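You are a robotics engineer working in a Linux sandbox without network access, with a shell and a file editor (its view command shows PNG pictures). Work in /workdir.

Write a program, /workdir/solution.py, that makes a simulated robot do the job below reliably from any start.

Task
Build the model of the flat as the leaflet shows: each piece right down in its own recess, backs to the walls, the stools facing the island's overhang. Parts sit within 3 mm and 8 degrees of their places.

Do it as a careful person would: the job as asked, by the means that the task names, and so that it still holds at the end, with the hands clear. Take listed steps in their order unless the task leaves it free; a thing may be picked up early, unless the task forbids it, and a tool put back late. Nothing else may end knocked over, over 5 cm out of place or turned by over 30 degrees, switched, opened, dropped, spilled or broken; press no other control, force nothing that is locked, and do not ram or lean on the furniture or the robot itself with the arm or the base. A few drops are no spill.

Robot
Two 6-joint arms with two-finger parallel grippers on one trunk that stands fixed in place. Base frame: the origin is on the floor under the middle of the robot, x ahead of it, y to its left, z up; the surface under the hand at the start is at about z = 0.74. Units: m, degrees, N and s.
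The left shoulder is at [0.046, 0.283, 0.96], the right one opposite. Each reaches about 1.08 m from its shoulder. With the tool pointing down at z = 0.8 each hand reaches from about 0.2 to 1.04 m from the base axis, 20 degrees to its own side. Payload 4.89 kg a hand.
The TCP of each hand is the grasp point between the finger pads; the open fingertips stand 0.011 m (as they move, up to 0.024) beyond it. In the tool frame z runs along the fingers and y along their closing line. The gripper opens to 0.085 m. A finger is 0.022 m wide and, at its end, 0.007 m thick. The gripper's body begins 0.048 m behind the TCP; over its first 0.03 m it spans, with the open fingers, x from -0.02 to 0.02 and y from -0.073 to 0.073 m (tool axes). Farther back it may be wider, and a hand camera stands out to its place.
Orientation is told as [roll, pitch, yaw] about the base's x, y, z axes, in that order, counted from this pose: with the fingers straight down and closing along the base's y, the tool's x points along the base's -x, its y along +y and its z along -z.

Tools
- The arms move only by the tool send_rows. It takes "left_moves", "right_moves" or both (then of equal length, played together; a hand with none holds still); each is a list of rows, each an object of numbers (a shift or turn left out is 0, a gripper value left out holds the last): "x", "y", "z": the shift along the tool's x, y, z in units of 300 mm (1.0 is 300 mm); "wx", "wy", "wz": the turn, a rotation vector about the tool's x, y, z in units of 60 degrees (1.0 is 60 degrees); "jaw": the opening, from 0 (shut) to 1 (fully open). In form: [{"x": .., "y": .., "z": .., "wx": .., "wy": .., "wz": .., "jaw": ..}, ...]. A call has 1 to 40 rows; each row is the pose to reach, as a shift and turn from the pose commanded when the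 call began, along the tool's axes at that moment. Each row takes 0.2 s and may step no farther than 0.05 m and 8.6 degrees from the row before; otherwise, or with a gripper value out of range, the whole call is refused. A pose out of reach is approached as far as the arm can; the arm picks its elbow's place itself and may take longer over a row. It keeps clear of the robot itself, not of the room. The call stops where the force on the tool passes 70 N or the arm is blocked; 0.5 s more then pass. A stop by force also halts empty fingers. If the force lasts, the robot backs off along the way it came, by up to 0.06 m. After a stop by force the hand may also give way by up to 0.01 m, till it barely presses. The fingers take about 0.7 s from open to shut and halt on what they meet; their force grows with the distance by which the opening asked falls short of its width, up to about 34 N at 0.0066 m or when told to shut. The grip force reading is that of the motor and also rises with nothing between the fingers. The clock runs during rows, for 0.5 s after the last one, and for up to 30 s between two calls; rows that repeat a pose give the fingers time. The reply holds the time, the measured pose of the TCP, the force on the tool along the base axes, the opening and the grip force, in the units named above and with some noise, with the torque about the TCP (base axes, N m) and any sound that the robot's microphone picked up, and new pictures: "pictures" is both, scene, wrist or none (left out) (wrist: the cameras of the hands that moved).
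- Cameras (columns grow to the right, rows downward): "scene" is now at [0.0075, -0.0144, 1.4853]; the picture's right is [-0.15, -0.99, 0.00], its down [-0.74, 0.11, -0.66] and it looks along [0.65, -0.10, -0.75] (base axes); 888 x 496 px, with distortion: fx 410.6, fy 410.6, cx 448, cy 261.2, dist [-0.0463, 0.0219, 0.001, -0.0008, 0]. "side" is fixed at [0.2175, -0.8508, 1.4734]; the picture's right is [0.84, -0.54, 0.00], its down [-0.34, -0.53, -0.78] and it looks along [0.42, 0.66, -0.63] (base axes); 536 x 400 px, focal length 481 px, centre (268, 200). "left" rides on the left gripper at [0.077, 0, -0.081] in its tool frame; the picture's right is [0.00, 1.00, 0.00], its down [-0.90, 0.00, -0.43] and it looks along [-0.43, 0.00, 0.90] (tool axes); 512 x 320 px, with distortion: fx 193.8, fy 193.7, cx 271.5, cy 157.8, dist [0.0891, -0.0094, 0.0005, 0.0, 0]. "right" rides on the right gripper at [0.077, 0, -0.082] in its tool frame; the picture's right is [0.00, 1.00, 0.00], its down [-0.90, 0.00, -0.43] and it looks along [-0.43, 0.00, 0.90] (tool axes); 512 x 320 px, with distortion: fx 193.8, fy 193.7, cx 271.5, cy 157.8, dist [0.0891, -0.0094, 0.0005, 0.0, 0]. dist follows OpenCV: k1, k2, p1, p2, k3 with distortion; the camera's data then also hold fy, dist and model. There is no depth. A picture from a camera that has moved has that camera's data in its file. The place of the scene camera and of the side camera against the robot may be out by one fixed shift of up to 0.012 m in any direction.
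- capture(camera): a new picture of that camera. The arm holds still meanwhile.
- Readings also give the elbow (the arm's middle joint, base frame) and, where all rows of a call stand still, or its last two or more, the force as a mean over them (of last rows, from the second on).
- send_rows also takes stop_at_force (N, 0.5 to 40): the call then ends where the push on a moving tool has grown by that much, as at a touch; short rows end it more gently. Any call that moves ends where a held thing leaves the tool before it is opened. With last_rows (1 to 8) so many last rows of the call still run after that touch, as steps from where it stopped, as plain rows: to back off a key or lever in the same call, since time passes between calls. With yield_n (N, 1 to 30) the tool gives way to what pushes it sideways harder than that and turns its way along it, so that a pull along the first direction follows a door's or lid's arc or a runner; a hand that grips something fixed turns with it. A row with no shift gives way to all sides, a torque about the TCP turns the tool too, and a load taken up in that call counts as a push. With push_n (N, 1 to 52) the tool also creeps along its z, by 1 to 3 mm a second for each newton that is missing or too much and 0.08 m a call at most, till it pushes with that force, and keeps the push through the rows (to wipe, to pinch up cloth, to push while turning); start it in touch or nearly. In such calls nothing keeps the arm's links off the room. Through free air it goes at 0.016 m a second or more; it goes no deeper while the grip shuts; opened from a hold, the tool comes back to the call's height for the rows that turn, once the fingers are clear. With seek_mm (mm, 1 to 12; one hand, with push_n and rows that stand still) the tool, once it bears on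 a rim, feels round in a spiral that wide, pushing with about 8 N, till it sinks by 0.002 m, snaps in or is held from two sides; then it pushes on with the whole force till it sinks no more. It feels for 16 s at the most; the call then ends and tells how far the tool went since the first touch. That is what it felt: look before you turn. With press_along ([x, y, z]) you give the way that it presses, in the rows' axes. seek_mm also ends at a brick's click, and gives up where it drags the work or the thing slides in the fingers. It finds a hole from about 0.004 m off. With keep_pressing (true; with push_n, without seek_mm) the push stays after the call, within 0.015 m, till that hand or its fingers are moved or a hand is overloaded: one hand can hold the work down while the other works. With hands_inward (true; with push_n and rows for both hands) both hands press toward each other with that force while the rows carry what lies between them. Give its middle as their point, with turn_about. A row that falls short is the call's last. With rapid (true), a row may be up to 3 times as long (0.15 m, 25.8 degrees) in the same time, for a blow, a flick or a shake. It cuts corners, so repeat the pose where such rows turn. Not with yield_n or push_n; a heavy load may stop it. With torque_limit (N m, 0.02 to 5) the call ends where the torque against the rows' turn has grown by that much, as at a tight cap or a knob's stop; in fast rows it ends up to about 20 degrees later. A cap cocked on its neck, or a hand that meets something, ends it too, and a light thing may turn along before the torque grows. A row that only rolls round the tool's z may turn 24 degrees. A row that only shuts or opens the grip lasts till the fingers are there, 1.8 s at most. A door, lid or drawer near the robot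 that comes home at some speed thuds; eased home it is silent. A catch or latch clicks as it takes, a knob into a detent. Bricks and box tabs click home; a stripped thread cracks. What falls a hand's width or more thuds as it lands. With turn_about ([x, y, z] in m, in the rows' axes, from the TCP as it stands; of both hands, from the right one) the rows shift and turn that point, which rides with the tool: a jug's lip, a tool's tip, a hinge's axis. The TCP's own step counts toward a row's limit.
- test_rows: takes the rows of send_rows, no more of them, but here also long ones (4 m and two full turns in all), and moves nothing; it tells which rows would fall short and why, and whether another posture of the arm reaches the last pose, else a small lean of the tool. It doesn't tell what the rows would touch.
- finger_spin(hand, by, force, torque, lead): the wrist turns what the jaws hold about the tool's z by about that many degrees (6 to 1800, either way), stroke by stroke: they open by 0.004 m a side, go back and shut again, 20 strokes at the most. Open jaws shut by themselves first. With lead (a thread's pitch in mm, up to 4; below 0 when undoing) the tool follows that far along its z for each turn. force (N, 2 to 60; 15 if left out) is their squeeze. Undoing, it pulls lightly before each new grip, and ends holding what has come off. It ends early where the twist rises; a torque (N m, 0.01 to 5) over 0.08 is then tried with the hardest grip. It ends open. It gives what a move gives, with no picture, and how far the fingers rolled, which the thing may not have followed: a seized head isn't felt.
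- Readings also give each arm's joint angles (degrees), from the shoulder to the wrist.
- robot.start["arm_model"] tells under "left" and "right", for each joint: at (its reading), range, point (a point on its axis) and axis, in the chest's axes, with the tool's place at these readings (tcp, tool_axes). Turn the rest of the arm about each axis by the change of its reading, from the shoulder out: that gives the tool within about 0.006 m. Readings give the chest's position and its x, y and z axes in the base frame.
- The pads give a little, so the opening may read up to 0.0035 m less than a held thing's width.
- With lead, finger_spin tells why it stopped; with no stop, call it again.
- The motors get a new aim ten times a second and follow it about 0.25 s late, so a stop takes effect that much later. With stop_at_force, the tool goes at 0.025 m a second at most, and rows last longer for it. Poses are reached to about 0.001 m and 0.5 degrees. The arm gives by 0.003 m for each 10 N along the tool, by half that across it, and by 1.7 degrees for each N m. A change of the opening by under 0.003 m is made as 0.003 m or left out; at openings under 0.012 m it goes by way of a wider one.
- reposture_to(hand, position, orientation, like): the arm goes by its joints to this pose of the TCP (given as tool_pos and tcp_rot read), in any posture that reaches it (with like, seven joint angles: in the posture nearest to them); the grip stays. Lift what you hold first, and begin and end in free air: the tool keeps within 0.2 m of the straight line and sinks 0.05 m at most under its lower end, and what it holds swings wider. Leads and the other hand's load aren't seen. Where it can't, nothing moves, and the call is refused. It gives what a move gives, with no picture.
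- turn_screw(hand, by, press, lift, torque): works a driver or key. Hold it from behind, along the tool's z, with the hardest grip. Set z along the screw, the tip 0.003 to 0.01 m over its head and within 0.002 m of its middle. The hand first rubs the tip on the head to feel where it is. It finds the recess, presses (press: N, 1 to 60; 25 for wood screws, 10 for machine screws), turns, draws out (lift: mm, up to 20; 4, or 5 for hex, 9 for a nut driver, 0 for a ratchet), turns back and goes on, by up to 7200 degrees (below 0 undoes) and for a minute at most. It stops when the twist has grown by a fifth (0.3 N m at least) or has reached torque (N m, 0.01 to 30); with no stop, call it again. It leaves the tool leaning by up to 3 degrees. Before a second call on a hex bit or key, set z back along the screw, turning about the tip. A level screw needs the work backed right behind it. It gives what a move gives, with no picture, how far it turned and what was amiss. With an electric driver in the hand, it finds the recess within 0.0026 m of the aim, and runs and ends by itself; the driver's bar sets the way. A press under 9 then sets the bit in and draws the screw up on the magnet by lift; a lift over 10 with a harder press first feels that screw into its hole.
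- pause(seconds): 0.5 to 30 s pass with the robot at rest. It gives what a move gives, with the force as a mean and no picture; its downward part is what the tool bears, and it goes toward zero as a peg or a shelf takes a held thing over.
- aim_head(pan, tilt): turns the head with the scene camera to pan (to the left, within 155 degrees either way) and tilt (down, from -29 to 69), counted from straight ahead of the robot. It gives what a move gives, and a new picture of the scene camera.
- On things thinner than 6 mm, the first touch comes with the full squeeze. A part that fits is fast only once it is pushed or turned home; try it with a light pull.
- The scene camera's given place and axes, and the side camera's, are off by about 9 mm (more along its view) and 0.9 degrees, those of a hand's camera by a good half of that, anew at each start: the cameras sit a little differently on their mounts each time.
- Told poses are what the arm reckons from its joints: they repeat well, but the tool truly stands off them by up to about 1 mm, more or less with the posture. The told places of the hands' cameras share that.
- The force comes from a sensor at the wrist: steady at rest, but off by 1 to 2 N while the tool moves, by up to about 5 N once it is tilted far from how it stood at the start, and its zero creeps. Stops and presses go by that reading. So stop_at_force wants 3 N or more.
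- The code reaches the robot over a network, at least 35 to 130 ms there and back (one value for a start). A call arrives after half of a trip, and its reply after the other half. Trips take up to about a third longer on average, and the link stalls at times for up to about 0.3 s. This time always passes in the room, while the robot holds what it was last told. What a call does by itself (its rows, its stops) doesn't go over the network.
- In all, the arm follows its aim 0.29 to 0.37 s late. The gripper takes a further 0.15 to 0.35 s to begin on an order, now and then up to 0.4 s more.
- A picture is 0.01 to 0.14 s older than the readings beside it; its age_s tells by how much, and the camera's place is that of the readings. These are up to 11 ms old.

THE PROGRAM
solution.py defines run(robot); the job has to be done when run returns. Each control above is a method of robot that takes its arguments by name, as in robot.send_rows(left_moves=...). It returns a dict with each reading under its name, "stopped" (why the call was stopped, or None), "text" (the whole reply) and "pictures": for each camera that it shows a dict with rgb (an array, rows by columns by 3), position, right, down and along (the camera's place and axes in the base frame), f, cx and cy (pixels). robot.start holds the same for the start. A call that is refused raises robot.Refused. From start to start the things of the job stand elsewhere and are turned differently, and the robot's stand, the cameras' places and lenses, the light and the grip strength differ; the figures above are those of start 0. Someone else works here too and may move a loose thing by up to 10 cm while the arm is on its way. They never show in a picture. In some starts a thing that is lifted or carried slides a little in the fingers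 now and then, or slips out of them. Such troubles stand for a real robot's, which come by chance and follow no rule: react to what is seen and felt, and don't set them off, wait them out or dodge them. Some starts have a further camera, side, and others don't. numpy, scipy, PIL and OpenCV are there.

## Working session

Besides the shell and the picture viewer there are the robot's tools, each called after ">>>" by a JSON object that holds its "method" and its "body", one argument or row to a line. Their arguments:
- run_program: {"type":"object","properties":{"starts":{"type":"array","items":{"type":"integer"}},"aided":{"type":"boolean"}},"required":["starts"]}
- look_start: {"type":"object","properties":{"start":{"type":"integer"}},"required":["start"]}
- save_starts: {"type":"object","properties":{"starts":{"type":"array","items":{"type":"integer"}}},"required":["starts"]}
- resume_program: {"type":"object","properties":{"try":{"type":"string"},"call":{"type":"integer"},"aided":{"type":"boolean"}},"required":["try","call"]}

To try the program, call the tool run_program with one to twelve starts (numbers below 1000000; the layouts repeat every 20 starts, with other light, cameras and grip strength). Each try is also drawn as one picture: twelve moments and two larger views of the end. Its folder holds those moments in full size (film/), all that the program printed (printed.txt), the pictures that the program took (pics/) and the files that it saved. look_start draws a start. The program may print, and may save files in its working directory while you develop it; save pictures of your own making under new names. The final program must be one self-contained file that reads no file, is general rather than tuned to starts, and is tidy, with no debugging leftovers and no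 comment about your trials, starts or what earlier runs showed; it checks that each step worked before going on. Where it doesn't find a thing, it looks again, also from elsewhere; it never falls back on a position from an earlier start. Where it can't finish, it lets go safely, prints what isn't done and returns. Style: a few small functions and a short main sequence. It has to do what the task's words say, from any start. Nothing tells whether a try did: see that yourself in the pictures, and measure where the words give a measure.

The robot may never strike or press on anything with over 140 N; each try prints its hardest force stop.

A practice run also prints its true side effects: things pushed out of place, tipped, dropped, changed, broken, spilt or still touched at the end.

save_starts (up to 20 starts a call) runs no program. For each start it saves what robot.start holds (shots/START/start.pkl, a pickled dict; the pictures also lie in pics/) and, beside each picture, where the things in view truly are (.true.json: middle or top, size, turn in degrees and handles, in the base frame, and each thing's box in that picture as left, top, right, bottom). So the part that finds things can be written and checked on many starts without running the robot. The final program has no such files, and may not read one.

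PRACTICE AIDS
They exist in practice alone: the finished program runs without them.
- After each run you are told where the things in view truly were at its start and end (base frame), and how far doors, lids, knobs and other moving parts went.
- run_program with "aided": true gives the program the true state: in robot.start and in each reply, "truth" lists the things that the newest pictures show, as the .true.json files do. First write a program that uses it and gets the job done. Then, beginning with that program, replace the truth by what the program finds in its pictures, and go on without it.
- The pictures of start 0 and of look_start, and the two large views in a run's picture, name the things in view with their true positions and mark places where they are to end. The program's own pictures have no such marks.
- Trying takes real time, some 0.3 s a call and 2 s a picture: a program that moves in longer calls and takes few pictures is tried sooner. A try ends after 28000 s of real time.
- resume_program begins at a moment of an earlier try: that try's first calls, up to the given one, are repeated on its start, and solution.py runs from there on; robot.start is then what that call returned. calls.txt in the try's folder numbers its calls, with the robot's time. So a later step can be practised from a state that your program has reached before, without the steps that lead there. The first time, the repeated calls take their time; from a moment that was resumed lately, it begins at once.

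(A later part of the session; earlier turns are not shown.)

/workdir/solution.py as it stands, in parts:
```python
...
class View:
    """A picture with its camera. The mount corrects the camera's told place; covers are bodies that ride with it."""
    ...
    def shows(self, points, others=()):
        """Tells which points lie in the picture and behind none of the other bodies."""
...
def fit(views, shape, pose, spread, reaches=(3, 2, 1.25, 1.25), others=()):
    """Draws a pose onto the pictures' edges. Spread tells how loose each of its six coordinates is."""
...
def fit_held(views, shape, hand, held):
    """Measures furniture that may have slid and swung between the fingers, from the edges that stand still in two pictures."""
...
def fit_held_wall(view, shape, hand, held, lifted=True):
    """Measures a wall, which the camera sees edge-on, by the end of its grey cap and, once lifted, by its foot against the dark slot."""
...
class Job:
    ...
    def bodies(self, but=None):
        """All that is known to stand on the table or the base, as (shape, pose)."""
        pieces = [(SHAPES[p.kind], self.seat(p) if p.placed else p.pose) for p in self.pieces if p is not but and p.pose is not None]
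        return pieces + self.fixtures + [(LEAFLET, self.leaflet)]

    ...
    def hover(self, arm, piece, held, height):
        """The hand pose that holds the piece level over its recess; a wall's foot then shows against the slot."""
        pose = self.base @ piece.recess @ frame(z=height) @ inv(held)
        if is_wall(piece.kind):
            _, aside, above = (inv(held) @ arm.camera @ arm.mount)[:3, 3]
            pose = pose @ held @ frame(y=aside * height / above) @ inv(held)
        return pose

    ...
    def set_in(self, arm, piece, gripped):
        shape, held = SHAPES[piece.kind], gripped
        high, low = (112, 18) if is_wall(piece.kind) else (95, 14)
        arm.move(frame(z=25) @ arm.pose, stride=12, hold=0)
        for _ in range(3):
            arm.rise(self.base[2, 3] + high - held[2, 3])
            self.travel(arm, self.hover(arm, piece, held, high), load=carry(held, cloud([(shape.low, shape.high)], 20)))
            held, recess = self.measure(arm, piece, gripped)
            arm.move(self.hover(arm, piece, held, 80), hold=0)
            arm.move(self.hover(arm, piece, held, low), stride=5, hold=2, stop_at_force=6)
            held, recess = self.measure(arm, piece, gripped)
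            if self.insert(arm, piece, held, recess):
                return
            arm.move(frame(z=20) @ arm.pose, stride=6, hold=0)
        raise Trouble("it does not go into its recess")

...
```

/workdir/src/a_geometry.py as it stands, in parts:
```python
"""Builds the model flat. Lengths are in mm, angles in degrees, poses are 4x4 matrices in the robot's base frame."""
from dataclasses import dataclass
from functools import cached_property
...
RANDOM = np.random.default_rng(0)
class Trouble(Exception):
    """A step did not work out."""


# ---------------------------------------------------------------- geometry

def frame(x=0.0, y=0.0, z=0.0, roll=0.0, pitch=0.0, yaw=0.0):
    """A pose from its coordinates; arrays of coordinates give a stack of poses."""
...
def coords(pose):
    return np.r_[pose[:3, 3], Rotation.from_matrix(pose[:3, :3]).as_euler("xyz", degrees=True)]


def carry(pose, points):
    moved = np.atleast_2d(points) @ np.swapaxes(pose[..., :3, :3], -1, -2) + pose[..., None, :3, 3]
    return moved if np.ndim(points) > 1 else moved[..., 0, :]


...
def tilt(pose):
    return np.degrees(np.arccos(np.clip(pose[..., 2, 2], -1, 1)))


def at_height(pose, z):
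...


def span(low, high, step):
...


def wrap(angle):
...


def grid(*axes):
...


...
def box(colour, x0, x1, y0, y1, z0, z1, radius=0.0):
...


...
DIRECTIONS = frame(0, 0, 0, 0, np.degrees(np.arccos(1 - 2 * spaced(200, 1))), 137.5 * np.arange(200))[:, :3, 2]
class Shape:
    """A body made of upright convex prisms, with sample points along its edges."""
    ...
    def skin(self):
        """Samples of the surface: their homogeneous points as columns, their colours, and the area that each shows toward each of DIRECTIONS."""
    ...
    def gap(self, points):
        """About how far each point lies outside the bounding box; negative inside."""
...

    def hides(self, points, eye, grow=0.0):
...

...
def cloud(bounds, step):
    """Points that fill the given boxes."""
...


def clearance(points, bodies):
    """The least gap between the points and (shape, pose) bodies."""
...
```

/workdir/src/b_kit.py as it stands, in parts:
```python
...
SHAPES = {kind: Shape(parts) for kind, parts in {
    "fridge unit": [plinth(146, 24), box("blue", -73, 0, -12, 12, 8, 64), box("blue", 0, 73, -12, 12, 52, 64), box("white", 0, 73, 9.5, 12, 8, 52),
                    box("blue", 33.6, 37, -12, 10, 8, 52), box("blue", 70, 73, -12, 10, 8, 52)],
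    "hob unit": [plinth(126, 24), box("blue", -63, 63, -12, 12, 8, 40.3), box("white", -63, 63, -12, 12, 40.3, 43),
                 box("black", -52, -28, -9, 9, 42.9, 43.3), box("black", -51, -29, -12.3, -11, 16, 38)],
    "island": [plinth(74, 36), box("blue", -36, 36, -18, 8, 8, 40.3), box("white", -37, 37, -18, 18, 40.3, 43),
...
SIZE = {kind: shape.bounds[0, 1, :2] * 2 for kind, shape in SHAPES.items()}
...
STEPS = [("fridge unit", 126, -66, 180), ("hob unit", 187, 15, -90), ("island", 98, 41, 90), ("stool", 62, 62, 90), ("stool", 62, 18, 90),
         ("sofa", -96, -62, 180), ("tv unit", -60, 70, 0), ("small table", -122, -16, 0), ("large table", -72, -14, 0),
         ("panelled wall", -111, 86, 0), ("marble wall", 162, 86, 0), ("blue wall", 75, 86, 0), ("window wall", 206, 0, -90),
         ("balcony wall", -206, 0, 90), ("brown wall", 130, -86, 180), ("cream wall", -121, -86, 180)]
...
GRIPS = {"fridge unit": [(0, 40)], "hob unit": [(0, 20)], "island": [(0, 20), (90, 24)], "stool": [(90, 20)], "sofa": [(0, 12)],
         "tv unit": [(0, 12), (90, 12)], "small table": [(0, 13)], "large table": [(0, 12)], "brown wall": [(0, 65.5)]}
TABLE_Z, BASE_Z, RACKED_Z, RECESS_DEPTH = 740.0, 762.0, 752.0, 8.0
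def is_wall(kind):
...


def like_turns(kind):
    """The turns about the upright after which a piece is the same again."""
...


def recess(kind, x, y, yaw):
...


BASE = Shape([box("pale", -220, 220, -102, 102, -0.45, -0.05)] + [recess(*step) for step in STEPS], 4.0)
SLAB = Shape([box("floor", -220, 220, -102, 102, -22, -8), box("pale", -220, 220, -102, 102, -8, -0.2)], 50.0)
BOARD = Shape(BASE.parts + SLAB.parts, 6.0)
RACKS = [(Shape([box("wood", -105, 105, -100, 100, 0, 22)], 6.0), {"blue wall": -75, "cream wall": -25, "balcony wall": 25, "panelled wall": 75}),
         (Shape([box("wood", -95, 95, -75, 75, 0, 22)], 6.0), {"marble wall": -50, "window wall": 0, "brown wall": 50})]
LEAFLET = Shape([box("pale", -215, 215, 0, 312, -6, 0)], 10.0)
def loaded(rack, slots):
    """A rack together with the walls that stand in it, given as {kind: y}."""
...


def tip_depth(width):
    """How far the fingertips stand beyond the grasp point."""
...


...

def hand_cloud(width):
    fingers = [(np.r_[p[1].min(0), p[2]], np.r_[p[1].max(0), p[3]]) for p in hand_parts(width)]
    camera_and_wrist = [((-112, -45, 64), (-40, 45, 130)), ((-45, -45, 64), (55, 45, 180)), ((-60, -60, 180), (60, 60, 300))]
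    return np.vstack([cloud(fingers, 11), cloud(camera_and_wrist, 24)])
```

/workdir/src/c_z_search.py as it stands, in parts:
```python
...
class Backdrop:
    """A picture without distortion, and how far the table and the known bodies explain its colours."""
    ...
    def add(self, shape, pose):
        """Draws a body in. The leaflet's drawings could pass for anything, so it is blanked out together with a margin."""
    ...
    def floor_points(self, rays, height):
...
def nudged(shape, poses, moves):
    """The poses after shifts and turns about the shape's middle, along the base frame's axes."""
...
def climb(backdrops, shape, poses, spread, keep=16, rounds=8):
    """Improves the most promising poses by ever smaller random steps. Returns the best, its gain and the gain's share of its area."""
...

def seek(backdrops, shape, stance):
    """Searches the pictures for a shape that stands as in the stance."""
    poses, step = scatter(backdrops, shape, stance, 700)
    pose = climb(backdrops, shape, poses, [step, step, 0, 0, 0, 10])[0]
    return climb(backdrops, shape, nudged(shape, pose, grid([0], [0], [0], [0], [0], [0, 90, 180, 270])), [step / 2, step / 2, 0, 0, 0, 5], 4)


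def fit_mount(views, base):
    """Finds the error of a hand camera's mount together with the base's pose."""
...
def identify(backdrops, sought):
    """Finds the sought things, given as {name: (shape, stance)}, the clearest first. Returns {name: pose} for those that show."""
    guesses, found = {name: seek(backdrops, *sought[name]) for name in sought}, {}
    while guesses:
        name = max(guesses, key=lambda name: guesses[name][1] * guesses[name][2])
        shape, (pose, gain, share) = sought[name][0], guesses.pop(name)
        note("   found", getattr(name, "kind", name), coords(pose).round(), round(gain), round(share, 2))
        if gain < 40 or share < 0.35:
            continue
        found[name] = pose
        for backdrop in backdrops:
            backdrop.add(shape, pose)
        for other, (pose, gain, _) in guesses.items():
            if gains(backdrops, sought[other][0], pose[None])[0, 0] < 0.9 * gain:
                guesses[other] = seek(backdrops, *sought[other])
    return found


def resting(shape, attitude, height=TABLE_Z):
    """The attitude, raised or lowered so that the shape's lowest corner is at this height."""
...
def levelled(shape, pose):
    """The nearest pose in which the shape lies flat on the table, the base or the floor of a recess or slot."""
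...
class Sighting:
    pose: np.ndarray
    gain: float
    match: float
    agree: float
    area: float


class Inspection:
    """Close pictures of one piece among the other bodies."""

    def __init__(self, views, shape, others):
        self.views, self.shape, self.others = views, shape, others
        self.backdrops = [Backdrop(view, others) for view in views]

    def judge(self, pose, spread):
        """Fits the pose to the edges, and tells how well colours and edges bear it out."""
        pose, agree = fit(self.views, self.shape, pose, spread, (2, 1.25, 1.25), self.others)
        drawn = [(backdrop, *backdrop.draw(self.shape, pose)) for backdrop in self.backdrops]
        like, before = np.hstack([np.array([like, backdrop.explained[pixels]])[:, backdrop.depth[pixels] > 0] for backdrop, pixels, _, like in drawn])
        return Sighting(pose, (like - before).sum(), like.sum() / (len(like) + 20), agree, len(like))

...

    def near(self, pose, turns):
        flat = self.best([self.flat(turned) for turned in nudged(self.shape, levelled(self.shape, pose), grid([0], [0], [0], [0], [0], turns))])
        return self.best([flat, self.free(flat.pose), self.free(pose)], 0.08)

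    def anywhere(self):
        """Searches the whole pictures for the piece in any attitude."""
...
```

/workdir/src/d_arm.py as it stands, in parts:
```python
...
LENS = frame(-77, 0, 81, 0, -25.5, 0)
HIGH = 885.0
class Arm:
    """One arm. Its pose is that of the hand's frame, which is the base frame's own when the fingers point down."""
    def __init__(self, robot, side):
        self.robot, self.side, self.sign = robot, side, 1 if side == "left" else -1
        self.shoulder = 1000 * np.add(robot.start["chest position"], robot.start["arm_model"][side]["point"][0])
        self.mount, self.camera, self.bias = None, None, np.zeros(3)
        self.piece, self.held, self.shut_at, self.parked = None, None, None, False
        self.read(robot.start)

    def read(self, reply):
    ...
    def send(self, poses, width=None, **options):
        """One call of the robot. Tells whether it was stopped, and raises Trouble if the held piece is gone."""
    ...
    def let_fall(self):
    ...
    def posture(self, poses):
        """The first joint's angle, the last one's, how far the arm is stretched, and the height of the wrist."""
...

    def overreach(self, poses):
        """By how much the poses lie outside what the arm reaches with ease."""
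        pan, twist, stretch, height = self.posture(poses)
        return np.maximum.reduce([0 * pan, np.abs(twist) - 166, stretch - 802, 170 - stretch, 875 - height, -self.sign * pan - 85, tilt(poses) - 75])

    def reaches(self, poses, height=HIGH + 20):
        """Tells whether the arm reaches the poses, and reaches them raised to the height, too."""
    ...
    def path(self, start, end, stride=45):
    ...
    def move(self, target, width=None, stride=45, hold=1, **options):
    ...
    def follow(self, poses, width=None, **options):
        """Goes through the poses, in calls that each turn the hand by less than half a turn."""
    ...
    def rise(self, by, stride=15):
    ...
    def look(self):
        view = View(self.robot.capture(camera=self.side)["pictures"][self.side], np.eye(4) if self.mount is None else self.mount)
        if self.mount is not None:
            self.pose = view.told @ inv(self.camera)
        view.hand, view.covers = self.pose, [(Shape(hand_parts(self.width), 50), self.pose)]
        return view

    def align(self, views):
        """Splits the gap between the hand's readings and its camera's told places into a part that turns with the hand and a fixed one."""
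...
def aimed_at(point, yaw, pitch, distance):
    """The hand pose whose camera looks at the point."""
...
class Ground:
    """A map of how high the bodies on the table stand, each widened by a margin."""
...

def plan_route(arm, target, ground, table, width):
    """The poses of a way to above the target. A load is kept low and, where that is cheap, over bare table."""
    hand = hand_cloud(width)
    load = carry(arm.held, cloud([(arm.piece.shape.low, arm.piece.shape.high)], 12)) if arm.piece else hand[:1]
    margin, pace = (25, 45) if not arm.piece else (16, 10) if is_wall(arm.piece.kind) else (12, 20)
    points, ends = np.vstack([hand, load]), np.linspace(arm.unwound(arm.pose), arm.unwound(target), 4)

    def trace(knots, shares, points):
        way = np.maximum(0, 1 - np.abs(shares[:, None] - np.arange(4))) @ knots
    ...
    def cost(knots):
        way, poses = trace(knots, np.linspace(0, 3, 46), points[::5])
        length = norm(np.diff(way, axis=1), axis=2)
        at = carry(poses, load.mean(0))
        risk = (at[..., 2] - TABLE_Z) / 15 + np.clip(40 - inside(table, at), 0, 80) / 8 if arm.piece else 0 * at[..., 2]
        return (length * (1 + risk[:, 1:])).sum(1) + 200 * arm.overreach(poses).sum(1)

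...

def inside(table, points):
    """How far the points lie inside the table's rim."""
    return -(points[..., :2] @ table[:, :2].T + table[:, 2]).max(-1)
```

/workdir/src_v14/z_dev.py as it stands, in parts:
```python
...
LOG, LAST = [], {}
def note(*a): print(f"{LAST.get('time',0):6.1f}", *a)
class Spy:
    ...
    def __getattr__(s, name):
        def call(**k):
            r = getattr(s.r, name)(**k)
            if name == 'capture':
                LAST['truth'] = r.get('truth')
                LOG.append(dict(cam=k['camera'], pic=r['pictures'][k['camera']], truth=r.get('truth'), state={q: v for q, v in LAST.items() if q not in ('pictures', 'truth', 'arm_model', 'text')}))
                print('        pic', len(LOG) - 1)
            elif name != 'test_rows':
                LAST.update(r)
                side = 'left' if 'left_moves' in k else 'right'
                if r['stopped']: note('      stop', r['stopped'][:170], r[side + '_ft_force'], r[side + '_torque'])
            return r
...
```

```bash
cd /workdir; cat > src/e_job.py <<'E'
# ---------------------------------------------------------------- what stands where

@dataclass(eq=False)
class Piece:
    kind: str
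    shape: Shape
    recess: np.ndarray
    racked: bool
    pose: np.ndarray = None
    placed: bool = False


class Scene:
    """Keeps track of the things on the table, and moves the arms among them to look."""

    def __init__(self, robot):
        self.robot = robot
        self.arms = [Arm(robot, "left"), Arm(robot, "right")]
        self.pieces = [Piece(kind, SHAPES[kind], frame(x, y, 0, 0, 0, yaw), is_wall(kind)) for kind, x, y, yaw in STEPS]
        self.base, self.leaflet, self.rim, self.racks = None, None, None, []

    def seat(self, piece):
        return self.base @ piece.recess @ frame(z=-RECESS_DEPTH)

    def where(self, piece):
        return self.seat(piece) if piece.placed else piece.pose

    def things(self, but=None):
        """All that is known to stand on the table or the base, as (shape, pose)."""
        pieces = [(piece.shape, self.where(piece)) for piece in self.pieces if piece is not but and piece.pose is not None]
        return pieces + self.racks + [(LEAFLET, self.leaflet)]

    def bodies(self, but=None):
        return self.things(but) + [(BOARD, self.base)]

    def travel(self, arm, target, width=None, hold=2):
        if not arm.piece and arm.pose[2, 3] < HIGH - 10:
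            arm.rise(HIGH - arm.pose[2, 3], 30)
        poses = plan_route(arm, target, Ground(self.bodies(arm.piece), 8), self.rim, max(arm.width, width or 0))
        arm.parked = False
        arm.follow(poses + poses[-1:] * hold, width)

    def park(self, arm):
        if not arm.parked:
            self.travel(arm, frame(330, 560 * arm.sign, 1060), hold=0)
            arm.parked = True

    def use(self, arm):
        for other in self.arms:
            if other is not arm:
                self.park(other)

    def overview(self):
        """Finds the base, the leaflet and the table's rim from the head, with both hands raised out of the way."""
        for arm in self.arms:
            arm.move(at_height(arm.pose, 1150), hold=0)
            arm.move(frame(470, 230 * arm.sign, 1220), hold=0)
        pan, down = self.robot.start["head pan, tilt"]
        for turn in (0, 15, -15, 40, -40):
            with suppress(Trouble):
                backdrop = Backdrop(View(self.robot.aim_head(pan=pan + turn, tilt=down)["pictures"]["scene"]))
                base, gain, share = seek([backdrop], BOARD, frame(z=BASE_Z))
                note("base", coords(base), gain, share)
                if share > 0.6 and gain > 3000:
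                    backdrop.add(BOARD, base)
                    behind = base @ frame(*grid(span(-200, 200, 20), span(110, 330, 20), [TABLE_Z - BASE_Z], [62], [0], [0]).T)
                    self.base, self.leaflet = base, climb([backdrop], LEAFLET, behind, [10, 10, 0, 0, 0, 0])[0]
                    self.rim = backdrop.floor_points(backdrop.rays[backdrop.rim[:, 1], backdrop.rim[:, 0]], TABLE_Z)
                    return
        raise Trouble("the model's base is not to be seen")

    def calibrate(self, arm):
        """Measures a hand camera's mount, and with it the base, from four sides."""
        self.use(arm)
        for along in (90, 30, 130):
            views, point = [], carry(self.base, np.array([-along * arm.sign, -15, 0]))
            for yaw, pitch, distance in ((0, 0, 300), (-80 * arm.sign, 10, 280), (0, -15, 260), (80 * arm.sign, 15, 290)):
                self.travel(arm, aimed_at(point, yaw, pitch, distance), 85)
                views.append(arm.look())
            mount, base, agree = fit_mount(views, self.base)
            note("mount", arm.side, coords(mount), coords(base), round(agree, 2))
            if agree > 0.65:
                arm.align(views)
                note("align", arm.side, coords(arm.camera), arm.bias)
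                shift = base @ inv(self.base)
                arm.mount, self.base, self.leaflet, self.rim = mount, base, shift @ self.leaflet, carry(shift, self.rim)
                return
        raise Trouble(f"the {arm.side} hand's camera does not make out the base")

    def sight_base(self, views, others):
        """Follows the base, which slides easily. Tells whether the pictures show it well."""
        def fitted(pose):
            return fit(views, BASE, pose, [4, 4, 0.02, 0.003, 0.003, 1], (5, 3, 2, 1.25), others)

        base, agree = fitted(self.base)
        if agree < 0.5:
            guesses = self.base @ frame(*grid(span(-120, 120, 8), span(-120, 120, 8), [0], [0], [0], span(-12, 12, 4)).T)
            guess = climb([Backdrop(view, others) for view in views], BOARD, guesses, [4, 4, 0, 0, 0, 1.5])[0]
            base, agree = max((base, agree), fitted(guess), key=lambda result: result[1])
        note("   base", coords(base)[[0, 1, 5]], round(agree, 2))
        if agree > 0.4:
            self.base = base
        return agree > 0.4

    def sweep(self, yaw):
        """Pictures of the whole table from the hand cameras."""
        low, high = self.rim.min(0) + 140, self.rim.max(0) - 140
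        points = grid(np.linspace(low[1], high[1], 5), np.linspace(low[0], high[0], 3), [TABLE_Z])[:, [1, 0, 2]]
        ground, views = Ground([(LEAFLET, self.leaflet)], 20), []
        for arm in sorted(self.arms, key=lambda arm: arm.parked):
            self.use(arm)
            for point in points[(points[:, 1] > 0) == (arm.sign > 0)][::arm.sign]:
                pose = aimed_at(point, yaw, 0, 380)
                if inside(self.rim, point) > 40 and arm.reaches(pose) and ground.gap(pose, hand_cloud(85)) > 20:
                    self.travel(arm, pose, 85)
                    views.append(arm.look())
        return views

    def survey(self, yaw=0):
        """Finds the racks and all loose pieces anew. Returns the pictures."""
        views, loose = self.sweep(yaw), [piece for piece in self.pieces if not piece.placed]
        racked, self.racks = {piece.kind: piece for piece in loose if piece.racked}, []
        for piece in loose:
            piece.pose = None
        self.sight_base(views, self.things())
        sought = {piece: piece.shape for piece in loose if not piece.racked}
        sought.update({rack: loaded(rack, {kind: y for kind, y in slots.items() if kind in racked}) for rack, slots in RACKS.items()})
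        for thing, pose in identify([Backdrop(view, self.bodies()) for view in views], sought).items():
            if thing in RACKS:
                self.racks.append((thing, pose))
                for kind in racked.keys() & RACKS[thing].keys():
                    racked[kind].pose = pose @ frame(0, RACKS[thing][kind], RACKED_Z - TABLE_Z)
            else:
                thing.pose = pose
        return views

    def look_round(self, piece):
        """Two slanting pictures of a piece, from the sides on which most of it shows."""
        pose, others = self.where(piece), self.bodies(piece)
        middle, points = carry(pose, piece.shape.middle), carry(pose, piece.shape.skin[0][:3].T)
        yaws = np.arange(-180, 180, 20)
        hands = aimed_at(middle, yaws, 12, 215 + SIZE[piece.kind][0] / 3)
        hands = at_height(hands, np.maximum(hands[:, 2, 3], HIGH))
        free = Ground(others, 8).gap(hands, hand_cloud(85)) > 15
        arm = max(self.arms, key=lambda arm: ((free & arm.reaches(hands)).sum() > 6, arm.stretch(self.seat(piece)[:3, 3]) < 790, not arm.parked))
        self.use(arm)
        merit = np.where(free & arm.reaches(hands), 0.0, -np.inf)
        for i, eye in enumerate((hands @ LENS)[:, :3, 3]):
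            area = piece.shape.skin[2][(DIRECTIONS @ (carry(inv(pose), eye) - piece.shape.middle)).argmax()]
            hidden = np.any([shape.hides(carry(inv(at), points), carry(inv(at), eye)) for shape, at in others if norm(at[:3, 3] - middle) < 330], axis=0)
            merit[i] += np.log(1 + (area * ~hidden).sum())
        views = []
        for _ in range(2):
            i = np.argmax(merit - np.abs(arm.posture(hands)[1] - arm.posture(arm.pose)[1]) / 400)
            if np.isinf(merit[i]):
                raise Trouble("no hand gets near enough to see it")
            self.travel(arm, hands[i], 85)
            views.append(arm.look())
            merit -= np.maximum(0, 80 - np.abs(wrap(yaws - yaws[i]))) / 10
        return views

    def sits(self, piece, pose):
        """Tells whether a piece at this pose is right down in its recess."""
        corners = piece.shape.corners
        misses = np.abs(carry(inv(self.seat(piece)) @ pose @ frame(yaw=like_turns(piece.kind)), corners) - corners)[:, corners[:, 2] == 0]
        note("   seat", misses.max(1)[misses.max((1, 2)).argmin()])
        return bool((misses < [3.5, 3.5, 3]).all((1, 2)).any())

    def locate(self, piece):
        """Measures a piece from close by. Where it isn't as expected, searches those pictures and then the whole table."""
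        yaws = [60, -60]
        for _ in range(6):
            if piece.pose is None:
                if not yaws:
                    break
                views = self.survey(yaws.pop())
                if piece.pose is None:
                    seen = Inspection(views, piece.shape, self.bodies()).anywhere()
                    piece.pose, piece.racked = seen.pose if seen.likely() else None, False
                continue
            views = self.look_round(piece)
            if np.abs(carry(inv(self.base), self.where(piece)[:3, 3])[:2] / [280, 160]).max() < 1 and not piece.racked:
                self.sight_base(views, self.things(piece) + [(piece.shape, self.where(piece))])
            inspection, expected = Inspection(views, piece.shape, self.bodies(piece)), self.where(piece)
            seen = inspection.near(expected)
            if not seen.clear() and not piece.racked:
                seen = inspection.best([seen, inspection.anywhere()], 0.1)
            note("locate", piece.kind, coords(seen.pose), f"m{seen.match:.2f} a{seen.agree:.2f} g{seen.gain / (seen.area + 1):.2f}")
            note_truth(piece, seen.pose, inspection, expected)
            piece.pose = seen.pose if seen.likely() else None
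            piece.placed = piece.pose is not None and self.sits(piece, piece.pose)
            if piece.pose is not None and norm(carry(seen.pose, piece.shape.middle) - carry(expected, piece.shape.middle)) < 20:
                return
        raise Lost("it is not to be found")


# ---------------------------------------------------------------- handling the pieces

def choose_grip(scene, piece):
    """The arm, the piece's pose in the hand and the opening that leave most room at the pick and at the recess; None if there is none."""
    kind, seat, options = piece.kind, scene.seat(piece), []
    length = SIZE[kind][0]
    around, placed = scene.bodies(piece), [(other.shape, scene.seat(other)) for other in scene.pieces if other.placed]
    shifts = [max(0, length / 2 - 48)] if is_wall(kind) else [0, -length / 5, length / 5] if length > 60 else [0]
    for (turn, tip), flip, like, shift, play in product(GRIPS.get(kind, [(0, 60)]), (0, 180), like_turns(kind), shifts, (14, 7)):
        width, pose = SIZE[kind][0 if turn else 1], piece.pose @ frame(yaw=like)
        opening, hand = min(85, width + play), frame(z=tip, yaw=turn + flip) @ frame(0 if turn else -shift, 0, tip_depth(width))
        room = min(clearance(carry(pose @ hand, hand_cloud(opening)), around) + play / 4, clearance(carry(seat @ hand, hand_cloud(width + 6)), placed) + 4, 8)
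        for arm in scene.arms:
            ends = np.array([pose @ hand, seat @ hand])
            if room > 2 and arm.reaches(ends).all():
                _, twist, stretch, _ = arm.posture(ends)
                strain = (np.maximum(0, stretch - 720) / 100 + (twist / 170) ** 2).sum() + 1.5 * arm.parked
                options.append((2 * room + play / 7 - strain - abs(shift) / 8 - (turn > 0), arm, pose, inv(hand), opening))
    if options:
        _, arm, piece.pose, held, opening = max(options, key=lambda option: option[0])
        return arm, held, opening


def grasp(arm, piece, held, width):
    """Lowers the open hand round the piece and shuts it."""
    opening = arm.width
    arm.move(piece.pose @ inv(held), stride=5, stop_at_force=6)
    arm.grip(0)
    note("shut", round(arm.width, 1))
    if not -4.5 < arm.width - width < 2.5:
        arm.grip(opening)
        raise Trouble("the fingers did not shut on it")
    arm.piece, arm.held, arm.shut_at, piece.racked = piece, held, arm.width, False


def release(arm):
    arm.let_fall()
    arm.grip(arm.width + 9)
    arm.rise(40)


def pick(scene, arm, piece, held, opening):
    """Takes a standing piece from above. Returns the picture of it between the fingers."""
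    def above():
        return at_height(piece.pose @ inv(held), piece.pose[2, 3] + piece.shape.high[2] + 34)

    scene.use(arm)
    scene.travel(arm, above(), max(opening, 50), hold=0)
    arm.move(above(), hold=2, stride=20)
    inspection = Inspection([arm.look()], piece.shape, scene.bodies(piece))
    seen = inspection.judge(piece.pose, [2, 2, 0.2, 1.5 if is_wall(piece.kind) else 0.05, 0.05, 1], (4, 3, 2, 1.25))
    note("track", coords(inv(piece.pose) @ seen.pose), f"m{seen.match:.2f} a{seen.agree:.2f}")
    if not seen.likely() or norm((seen.pose - piece.pose)[:3, 3]) > 5:
        raise Trouble("it is no longer where it was")
    piece.pose = seen.pose
    arm.move(above(), opening)
    grasp(arm, piece, held, SIZE[piece.kind][int(abs(held[1, 1]) > 0.5)])
    view = arm.look()
    held[[0, 2], 3] = (inv(arm.pose) @ piece.pose)[[0, 2], 3]
    if is_wall(piece.kind):
        arm.held, agree = fit_held_wall(view, piece.shape, held, lifted=False)
    else:
        pose, agree = fit([view], piece.shape, arm.pose @ held, [0.5, 0.5, 0.1, 0.05, 0.05, 0.5], (1.5, 1.25), inspection.others)
        arm.held = inv(arm.pose) @ pose
    note("gripped", coords(arm.held), (arm.held - held)[:3, 3], round(agree, 2))
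    return view


def measure(scene, arm, grasp_view, gripped):
    """One picture gives the piece in the hand and the recess below it, which is returned."""
    piece, view = arm.piece, arm.look()
    others = scene.things(piece)
    held, agree = fit_held_wall(view, piece.shape, gripped) if is_wall(piece.kind) else fit_held(grasp_view, view, piece.shape, gripped, others)
    note("held", coords(held @ inv(gripped)), round(agree, 2))
    if agree < 0.3:
        raise Trouble("it has shifted too far in the fingers")
    arm.held, others = held, others + [(piece.shape, arm.pose @ held)]
    if not scene.sight_base([view], others):
        raise Trouble("the base is not to be made out")
    return fit([view], BASE, scene.base, [1, 1, 0.3, 0.1, 0.1, 0.3], (1.25,), others)[0] @ piece.recess


def hover(scene, arm, height):
    """The hand pose that holds the piece level over its recess; a wall's foot then shows against the slot."""
    _, aside, above = (inv(arm.held) @ arm.camera @ arm.mount)[:3, 3]
    return scene.base @ arm.piece.recess @ frame(0, is_wall(arm.piece.kind) * aside * min(height, 30) / above, height) @ inv(arm.held)


def insert(arm, recess):
    """Dips one corner into the recess, slides it into the recess's corner, and rights the piece while it sinks. Tells whether it went home."""
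    held, (length, width) = arm.held, SIZE[arm.piece.kind]
    end = -1 if held[0, 0] > -0.5 else 1
    corner = frame(end * length / 2, width / 2, 0)
    roll, pitch = (11, 2.5) if is_wall(arm.piece.kind) else (7, np.clip(np.degrees(5.5 / length), 2, 7))

    def hand(inside_x, inside_y, z, rolled=1.0, pitched=1.0):
        return recess @ corner @ frame(-end * inside_x, -inside_y, z, -roll * rolled, end * pitch * pitched) @ inv(held @ corner)

    def height():
        return (inv(recess) @ arm.pose @ held @ corner)[2, 3]

    arm.send(arm.path(arm.pose, hand(2.5, 2.5, 9)) + [hand(2.5, 2.5, z) for z in (7, 5, 4, 3, 2, 1, 0, -1, -2, -3, -4)], stop_at_force=3)
    touch = height()
    note("   touch", round(touch, 1))
    if touch > 6:
        return False
    held = frame(z=-max(0, touch + 0.5)) @ held
    z, low = min(touch, -0.5) - 0.6, 2.5 - RECESS_DEPTH
    slide = [hand(inset, inset, z) for inset in (1.5, 0.5, -0.5, -1.5, -1.5)]
    sink = [hand(-1.5, -1.5, z + (low - z) * t, 1 - t) for t in (0.2, 0.4, 0.6, 0.8, 1)]
    right = [hand(-1.5, -1.5 + t, low, 0, 1 - t) for t in (0.25, 0.5, 0.75, 1)]
    if arm.send(slide + sink + right, stop_at_force=12):
        note("   jam", round(height(), 1))
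        return False
    stopped = arm.send([hand(-0.7, -0.5, low - k, 0, 0) for k in range(1, 8)], stop_at_force=7)
    note("   down", round(height(), 1))
    return bool(stopped) and height() < 2 - RECESS_DEPTH


def place(scene, piece, arm, held, opening):
    """Takes a standing piece to its recess and sets it in."""
    note("grip", piece.kind, arm.side, coords(held), opening)
    grasp_view, low = pick(scene, arm, piece, held, opening), 18 if is_wall(piece.kind) else 14
    gripped = arm.held
    arm.rise(16, 6)
    for _ in range(2):
        scene.travel(arm, hover(scene, arm, low))
        measure(scene, arm, grasp_view, gripped)
        arm.move(hover(scene, arm, max(low, (arm.pose @ arm.held)[2, 3] - BASE_Z)), stride=5, hold=0)
        arm.move(hover(scene, arm, low), stride=5, hold=2, stop_at_force=6)
        if insert(arm, measure(scene, arm, grasp_view, gripped)):
            release(arm)
            piece.placed = True
            return
        arm.rise(20, 6)
    raise Trouble("it does not go into its recess")


def free_place(scene, arm, piece, held, stance):
    """A pose on bare table, in this stance, where the hand can leave the piece and from where it can go on to its recess; None if there is none."""
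    shape, others, count = piece.shape, scene.bodies(piece), 3000
    middles = RANDOM.uniform(scene.rim.min(0), scene.rim.max(0), (count, 3))
    goals = frame(*middles.T[:2], 0, 0, 0, RANDOM.uniform(0, 360, count)) @ frame(*-carry(stance, shape.middle)[:2]) @ resting(shape, stance)
    onward = np.any([(np.abs(other.stretch(middles) - 500) < 220) & (other.stretch(scene.seat(piece)[:3, 3]) < 780) for other in scene.arms], axis=0)
    goals = goals[onward & arm.reaches(goals @ inv(held), 1000) & (inside(scene.rim, carry(goals, shape.corners)).min(1) > 50)]
    goals = goals[Ground(others, 10).gap(goals @ inv(held), hand_cloud(85)) > -3]
    for margin in (90, 60, 35, 20):
        free = goals[Ground(others, margin).gap(goals, cloud([(shape.low, shape.high)], 25)) > -1]
        if len(free):
            hands, start = free @ inv(held), arm.pose if arm.piece else piece.pose @ inv(held)
            return free[np.argmin(norm((hands - start)[:, :3, 3], axis=1) + np.abs(arm.posture(hands)[1] - arm.posture(start)[1]))]


def set_down(scene, arm, goal):
    """Carries the held piece to the goal, lowers it till it touches and lets go."""
    arm.rise(16, 6)
    scene.travel(arm, goal @ inv(arm.held))
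    arm.move(frame(z=10) @ goal @ inv(arm.held), stride=5, hold=0, stop_at_force=6)
    arm.send([frame(z=z) @ goal @ inv(arm.held) for z in (8, 6, 4, 3, 2, 1, 0, -1, -2, -3, -5, -7)], stop_at_force=4)
    note("   set down", coords(arm.pose @ arm.held))
    release(arm)


def grips_across(shape, axis, pose, goal):
    """Random hand poses that close across this axis of a piece and point downward both before and after it is turned, each with its merit."""
    count, width = 12000, (shape.high - shape.low)[axis]
    tips = RANDOM.uniform(shape.low - 3, shape.high + 3, (count, 3))
    tips[:, axis] = shape.middle[axis]
    across = (frame(yaw=90), frame(), frame(roll=90))[axis] @ frame(pitch=RANDOM.uniform(0, 360, count), yaw=RANDOM.choice([0, 180], count))
    hands = frame(*tips.T) @ across @ frame(z=tip_depth(width))
    hands = hands[(tilt(pose @ hands) < 70) & (tilt(goal @ hands) < 70)]
    pads = carry(hands, grid([1.3 - width / 2, width / 2 - 1.3], span(-10, 10, 2.5), span(1, 25, 2.5) - tip_depth(width))[:, [1, 0, 2]])
    touch = np.any([((pads >= low) & (pads <= high)).all(2) for low, high in shape.bounds], axis=0)
    area = 6.25 * np.logical_and(*np.split(touch, 2, axis=1)).sum(1)
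    merit = np.log(np.clip(area, 1, 250)) - np.square([tilt(pose @ hands), tilt(goal @ hands)]).sum(0) / 50 ** 2 - norm(hands[:, :3, 3] - shape.middle, axis=1) / 150
    return hands[area > 25], merit[area > 25], width


def plan_turn(scene, piece):
    """A grip and a free place that stand the piece upright, or else on its end, from where another grip can, or else just clear of the rest."""
    shape, ground, bare = piece.shape, Ground(scene.bodies(piece), 2), Ground([], 0)
    axes = (0, 1) if SIZE[piece.kind][0] < 78 else (1, 2)
    for stances in ([frame()], [frame(pitch=90), frame(pitch=-90)], [levelled(shape, piece.pose)]):
        options = []
        for stance, axis in product(stances, axes):
            goal = resting(shape, stance)
            hands, merit, width = grips_across(shape, axis, piece.pose, goal)
            opening, hands, merit = min(85, width + 12), hands[np.argsort(-merit)[:1500]], -np.sort(-merit)[:1500]
            points = np.vstack([hand_cloud(opening), hand_cloud(width + 3)])
            clear = (ground.gap(piece.pose @ hands, points) > 0.8) & (bare.gap(goal @ hands, points) > 3) & (shape.gap(carry(hands, points)).min(1) > 1)
            for arm in scene.arms:
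                best = np.flatnonzero(clear & arm.reaches(piece.pose @ hands, 950))[:4]
                options += [(merit[i] - 0.3 * arm.parked, arm, inv(hands[i]), width, opening, stance) for i in best]
        for merit, arm, held, width, opening, stance in sorted(options, key=lambda option: -option[0]):
            goal = free_place(scene, arm, piece, held, stance)
            if goal is not None:
                note("turn", piece.kind, arm.side, round(merit, 2), "hand", coords(piece.pose @ inv(held)), "to", coords(goal @ inv(held)), width)
                return arm, held, width, opening, goal
    raise Trouble("no grip on it is free")


def set_aside(scene, piece):
    """Moves a piece that lies, leans or stands out of reach to a free place, turning it on the way."""
    arm, held, width, opening, goal = plan_turn(scene, piece)
    scene.use(arm)
    scene.travel(arm, piece.pose @ inv(held), opening, hold=0)
    arm.move(frame(z=35) @ piece.pose @ inv(held), stride=5, hold=0, stop_at_force=8)
    grasp(arm, piece, held, width)
    set_down(scene, arm, goal)


def free_hands(scene):
    """Puts down whatever a hand still holds: on a free place or, failing that, straight below."""
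    for arm in scene.arms:
        with suppress(Trouble):
            goal = free_place(scene, arm, arm.piece, arm.held, levelled(arm.piece.shape, arm.pose @ arm.held)) if arm.piece else None
            if goal is not None:
                set_down(scene, arm, goal)
        with suppress(Trouble):
            if arm.piece:
                drop = carry(arm.pose @ arm.held, arm.piece.shape.corners)[:, 2].min() - TABLE_Z + 5
                arm.send(arm.path(arm.pose, frame(z=-drop) @ arm.pose, max(4, drop / 38)), stop_at_force=4)
                release(arm)


def build(scene, piece):
    """Looks where the piece is and does the next thing that it needs, till it is seen to sit in its recess."""
    for _ in range(14):
        try:
            scene.locate(piece)
            if piece.placed:
                return
            grip = choose_grip(scene, piece) if tilt(piece.pose) < 8 else None
            if grip:
                place(scene, piece, *grip)
            else:
                set_aside(scene, piece)
        except Trouble as trouble:
            note(f"TROUBLE {piece.kind}: {trouble}")
            free_hands(scene)
            if isinstance(trouble, Lost):
                break
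    piece.placed = False


E
python - <<'E'
p='/workdir/src/a_geometry.py'; s=open(p).read()
s=s.replace("from dataclasses import","from contextlib import suppress\nfrom dataclasses import")
s=s.replace('''    """A step did not work out."""
''','''    """A step did not work out."""


class Lost(Trouble):
    """A piece is nowhere to be seen."""
''')
open(p,'w').write(s)
p='/workdir/src/b_kit.py'; s=open(p).read()
s=s.replace('''RACKS = [(Shape([box("wood", -105, 105, -100, 100, 0, 22)], 6.0), {"blue wall": -75, "cream wall": -25, "balcony wall": 25, "panelled wall": 75}),
         (Shape([box("wood", -95, 95, -75, 75, 0, 22)], 6.0), {"marble wall": -50, "window wall": 0, "brown wall": 50})]''','''RACKS = {Shape([box("wood", -105, 105, -100, 100, 0, 22)], 6.0): {"blue wall": -75, "cream wall": -25, "balcony wall": 25, "panelled wall": 75},
         Shape([box("wood", -95, 95, -75, 75, 0, 22)], 6.0): {"marble wall": -50, "window wall": 0, "brown wall": 50}}''')
s=s.replace('''SLAB = Shape([box("floor", -220, 220, -102, 102, -22, -8), box("pale", -220, 220, -102, 102, -8, -0.2)], 50.0)
BOARD = Shape(BASE.parts + SLAB.parts, 6.0)''','''BOARD = Shape(BASE.parts + [box("floor", -220, 220, -102, 102, -22, -8), box("pale", -220, 220, -102, 102, -8, -0.2)], 50.0)''')
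s=s.replace("def hand_cloud(width):\n","def hand_cloud(width):\n    \"\"\"Points that fill the hand with its camera and wrist.\"\"\"\n")
open(p,'w').write(s)
p='/workdir/src/c_z_search.py'; s=open(p).read()
s=s.replace('''"""Finds the sought things, given as {name: (shape, stance)}, the clearest first. Returns {name: pose} for those that show."""
    guesses, found = {name: seek(backdrops, *sought[name]) for name in sought}, {}''','''"""Finds things that stand on the table, given as {name: shape}, the clearest first. Returns {name: pose} for those that show."""
    guesses, found = {name: seek(backdrops, shape) for name, shape in sought.items()}, {}''')
s=s.replace("sought[name][0], guesses.pop","sought[name], guesses.pop").replace("sought[other][0], pose[None]","sought[other], pose[None]").replace("seek(backdrops, *sought[other])","seek(backdrops, sought[other])")
s=s.replace('getattr(name, "kind", name), coords(pose).round()','getattr(name, "kind", "rack"), coords(pose)[[0, 1, 5]].round()')
s=s.replace("def seek(backdrops, shape, stance):","def seek(backdrops, shape, stance=frame(z=TABLE_Z)):")
s=s.replace('''    area: float

''','''    area: float

    def likely(self):
        return self.match > 0.45 and self.agree > 0.3

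    def clear(self):
        return self.match > 0.68 and self.agree > 0.6

''')
s=s.replace("def judge(self, pose, spread):","def judge(self, pose, spread, reaches=(2, 1.25, 1.25)):").replace("pose, spread, (2, 1.25, 1.25), self.others)","pose, spread, reaches, self.others)")
s=s.replace('''    def near(self, pose, turns):
        flat = self.best([self.flat(turned) for turned in nudged(self.shape, levelled(self.shape, pose), grid([0], [0], [0], [0], [0], turns))])
''','''    def near(self, pose):
        """The best sighting close to the expected pose, or to that pose turned round."""
        turns = grid([0], [0], [0], [0], [0], range(0, 360, 90 if self.shape.high[0] < 20 else 180))
        flat = self.best([self.flat(turned) for turned in nudged(self.shape, levelled(self.shape, pose), turns)], 0.02)
''')
open(p,'w').write(s)
p='/workdir/src/d_arm.py'; s=open(p).read()
s=s.replace('''    def overreach(self''','''    def stretch(self, points):
        return self.posture(frame(points[..., 0], points[..., 1], HIGH))[2]

    def overreach(self''')
s=s.replace("ground, table, width","ground, rim, width").replace("inside(table, at)","inside(rim, at)")
s=s.replace('''def inside(table, points):
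    """How far the points lie inside the table's rim."""
    return -(points[..., :2] @ table[:, :2].T + table[:, 2]).max(-1)''','''def inside(rim, points):
    """How far the points lie inside the table's rim."""
    sides = ConvexHull(rim[:, :2]).equations
    return -(points[..., :2] @ sides[:, :2].T + sides[:, 2]).max(-1)''')
open(p,'w').write(s)
E
cat > src/y_spy.py <<'E'
import pickle, time, traceback, zlib
np.set_printoptions(suppress=True, linewidth=220, precision=1)
LOG, LAST, NOTES, EVENTS = [], {}, [], []
def note(*a):
    line = f"{LAST.get('time',0):6.1f} " + ' '.join(map(str, a)); NOTES.append(line)
    if 'TROUBLE' in line: print(line[:130])
def true_kind(name): return name.replace('model ', '').replace(' model', '')
def note_truth(piece, pose, inspection, expected):
    names = {id(s): k for k, s in [*SHAPES.items(), ('board', BOARD), ('leaflet', LEAFLET), *zip(('rack0', 'rack1'), RACKS)]}
    EVENTS.append(dict(kind=piece.kind, pose=pose, expected=expected, placed=piece.placed, pics=[len(LOG) - 2, len(LOG) - 1], others=[(names[id(s)], p) for s, p in inspection.others]))
    T = [t for e in LOG[-2:] for t in e['truth'] or [] if true_kind(t['name']) == piece.kind]
    if T:
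        c = carry(pose, piece.shape.middle); t = min(T, key=lambda t: norm(np.array(t['centre']) * 1000 - c)); EVENTS[-1]['truth'] = t
        note('   truth', c - np.array(t['centre']) * 1000, 'yaw', round(wrap(coords(pose)[5] - t['yaw'])), 'tilt', round(tilt(pose)), t.get('tilt', 0))
class Spy:
    def __init__(s, robot): s.r = robot; s.start = robot.start; s.Refused = robot.Refused; LAST.update(robot.start)
    def __getattr__(s, name):
        def call(**k):
            r = getattr(s.r, name)(**k)
            if name in ('capture', 'aim_head'):
                cam = k.get('camera', 'scene')
                LOG.append(dict(cam=cam, pic=r['pictures'][cam], truth=r.get('truth'), state={q: v for q, v in LAST.items() if q not in ('pictures', 'truth', 'arm_model', 'text')}))
                NOTES.append(f'        pic {len(LOG) - 1}')
            if name not in ('capture', 'test_rows'):
                LAST.update(r)
                side = 'left' if 'left_moves' in k else 'right'
                if r['stopped']: note('      stop', r['stopped'][:170], r[side + '_ft_force'])
            return r
        return call
def spied(main):
    def run(robot):
        t = time.process_time()
        try: main(Spy(robot))
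        except Exception:
            NOTES.append(traceback.format_exc()); print(traceback.format_exc()[-700:])
        finally:
            print('cpu', round(time.process_time() - t), 'pics', len(LOG))
            pickle.dump(LOG, open('log.pkl', 'wb')); pickle.dump(EVENTS, open('events.pkl', 'wb')); open('notes.txt', 'w').write('\n'.join(NOTES) + '\n')
    return run
E
cat > src/f_main.py <<'E'
def run(robot):
    scene = Scene(robot)
    try:
        scene.overview()
        for arm in scene.arms:
            scene.calibrate(arm)
        scene.survey()
        for piece in scene.pieces:
            build(scene, piece)
    except Trouble as trouble:
        print("Stopped:", trouble)
    for arm in scene.arms:
        with suppress(Trouble):
            if scene.base is not None:
                scene.park(arm)
    missing = [piece.kind for piece in scene.pieces if not piece.placed]
    print("Not in place: " + ", ".join(missing) if missing else "All pieces sit in their recesses.")


E
echo 'run = spied(run)' > src/z_dev.py
cat > build.sh <<'E'
#!/bin/bash
cd /workdir/src; cat a_*.py b_*.py c_*.py d_*.py e_*.py f_*.py y_spy.py ${1:-z_dev.py} > ../solution.py
E
./build.sh; python -c "import solution"; python -m pyflakes solution.py 2>&1 | head
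```

```text
python3.13: No module named pyflakes
```

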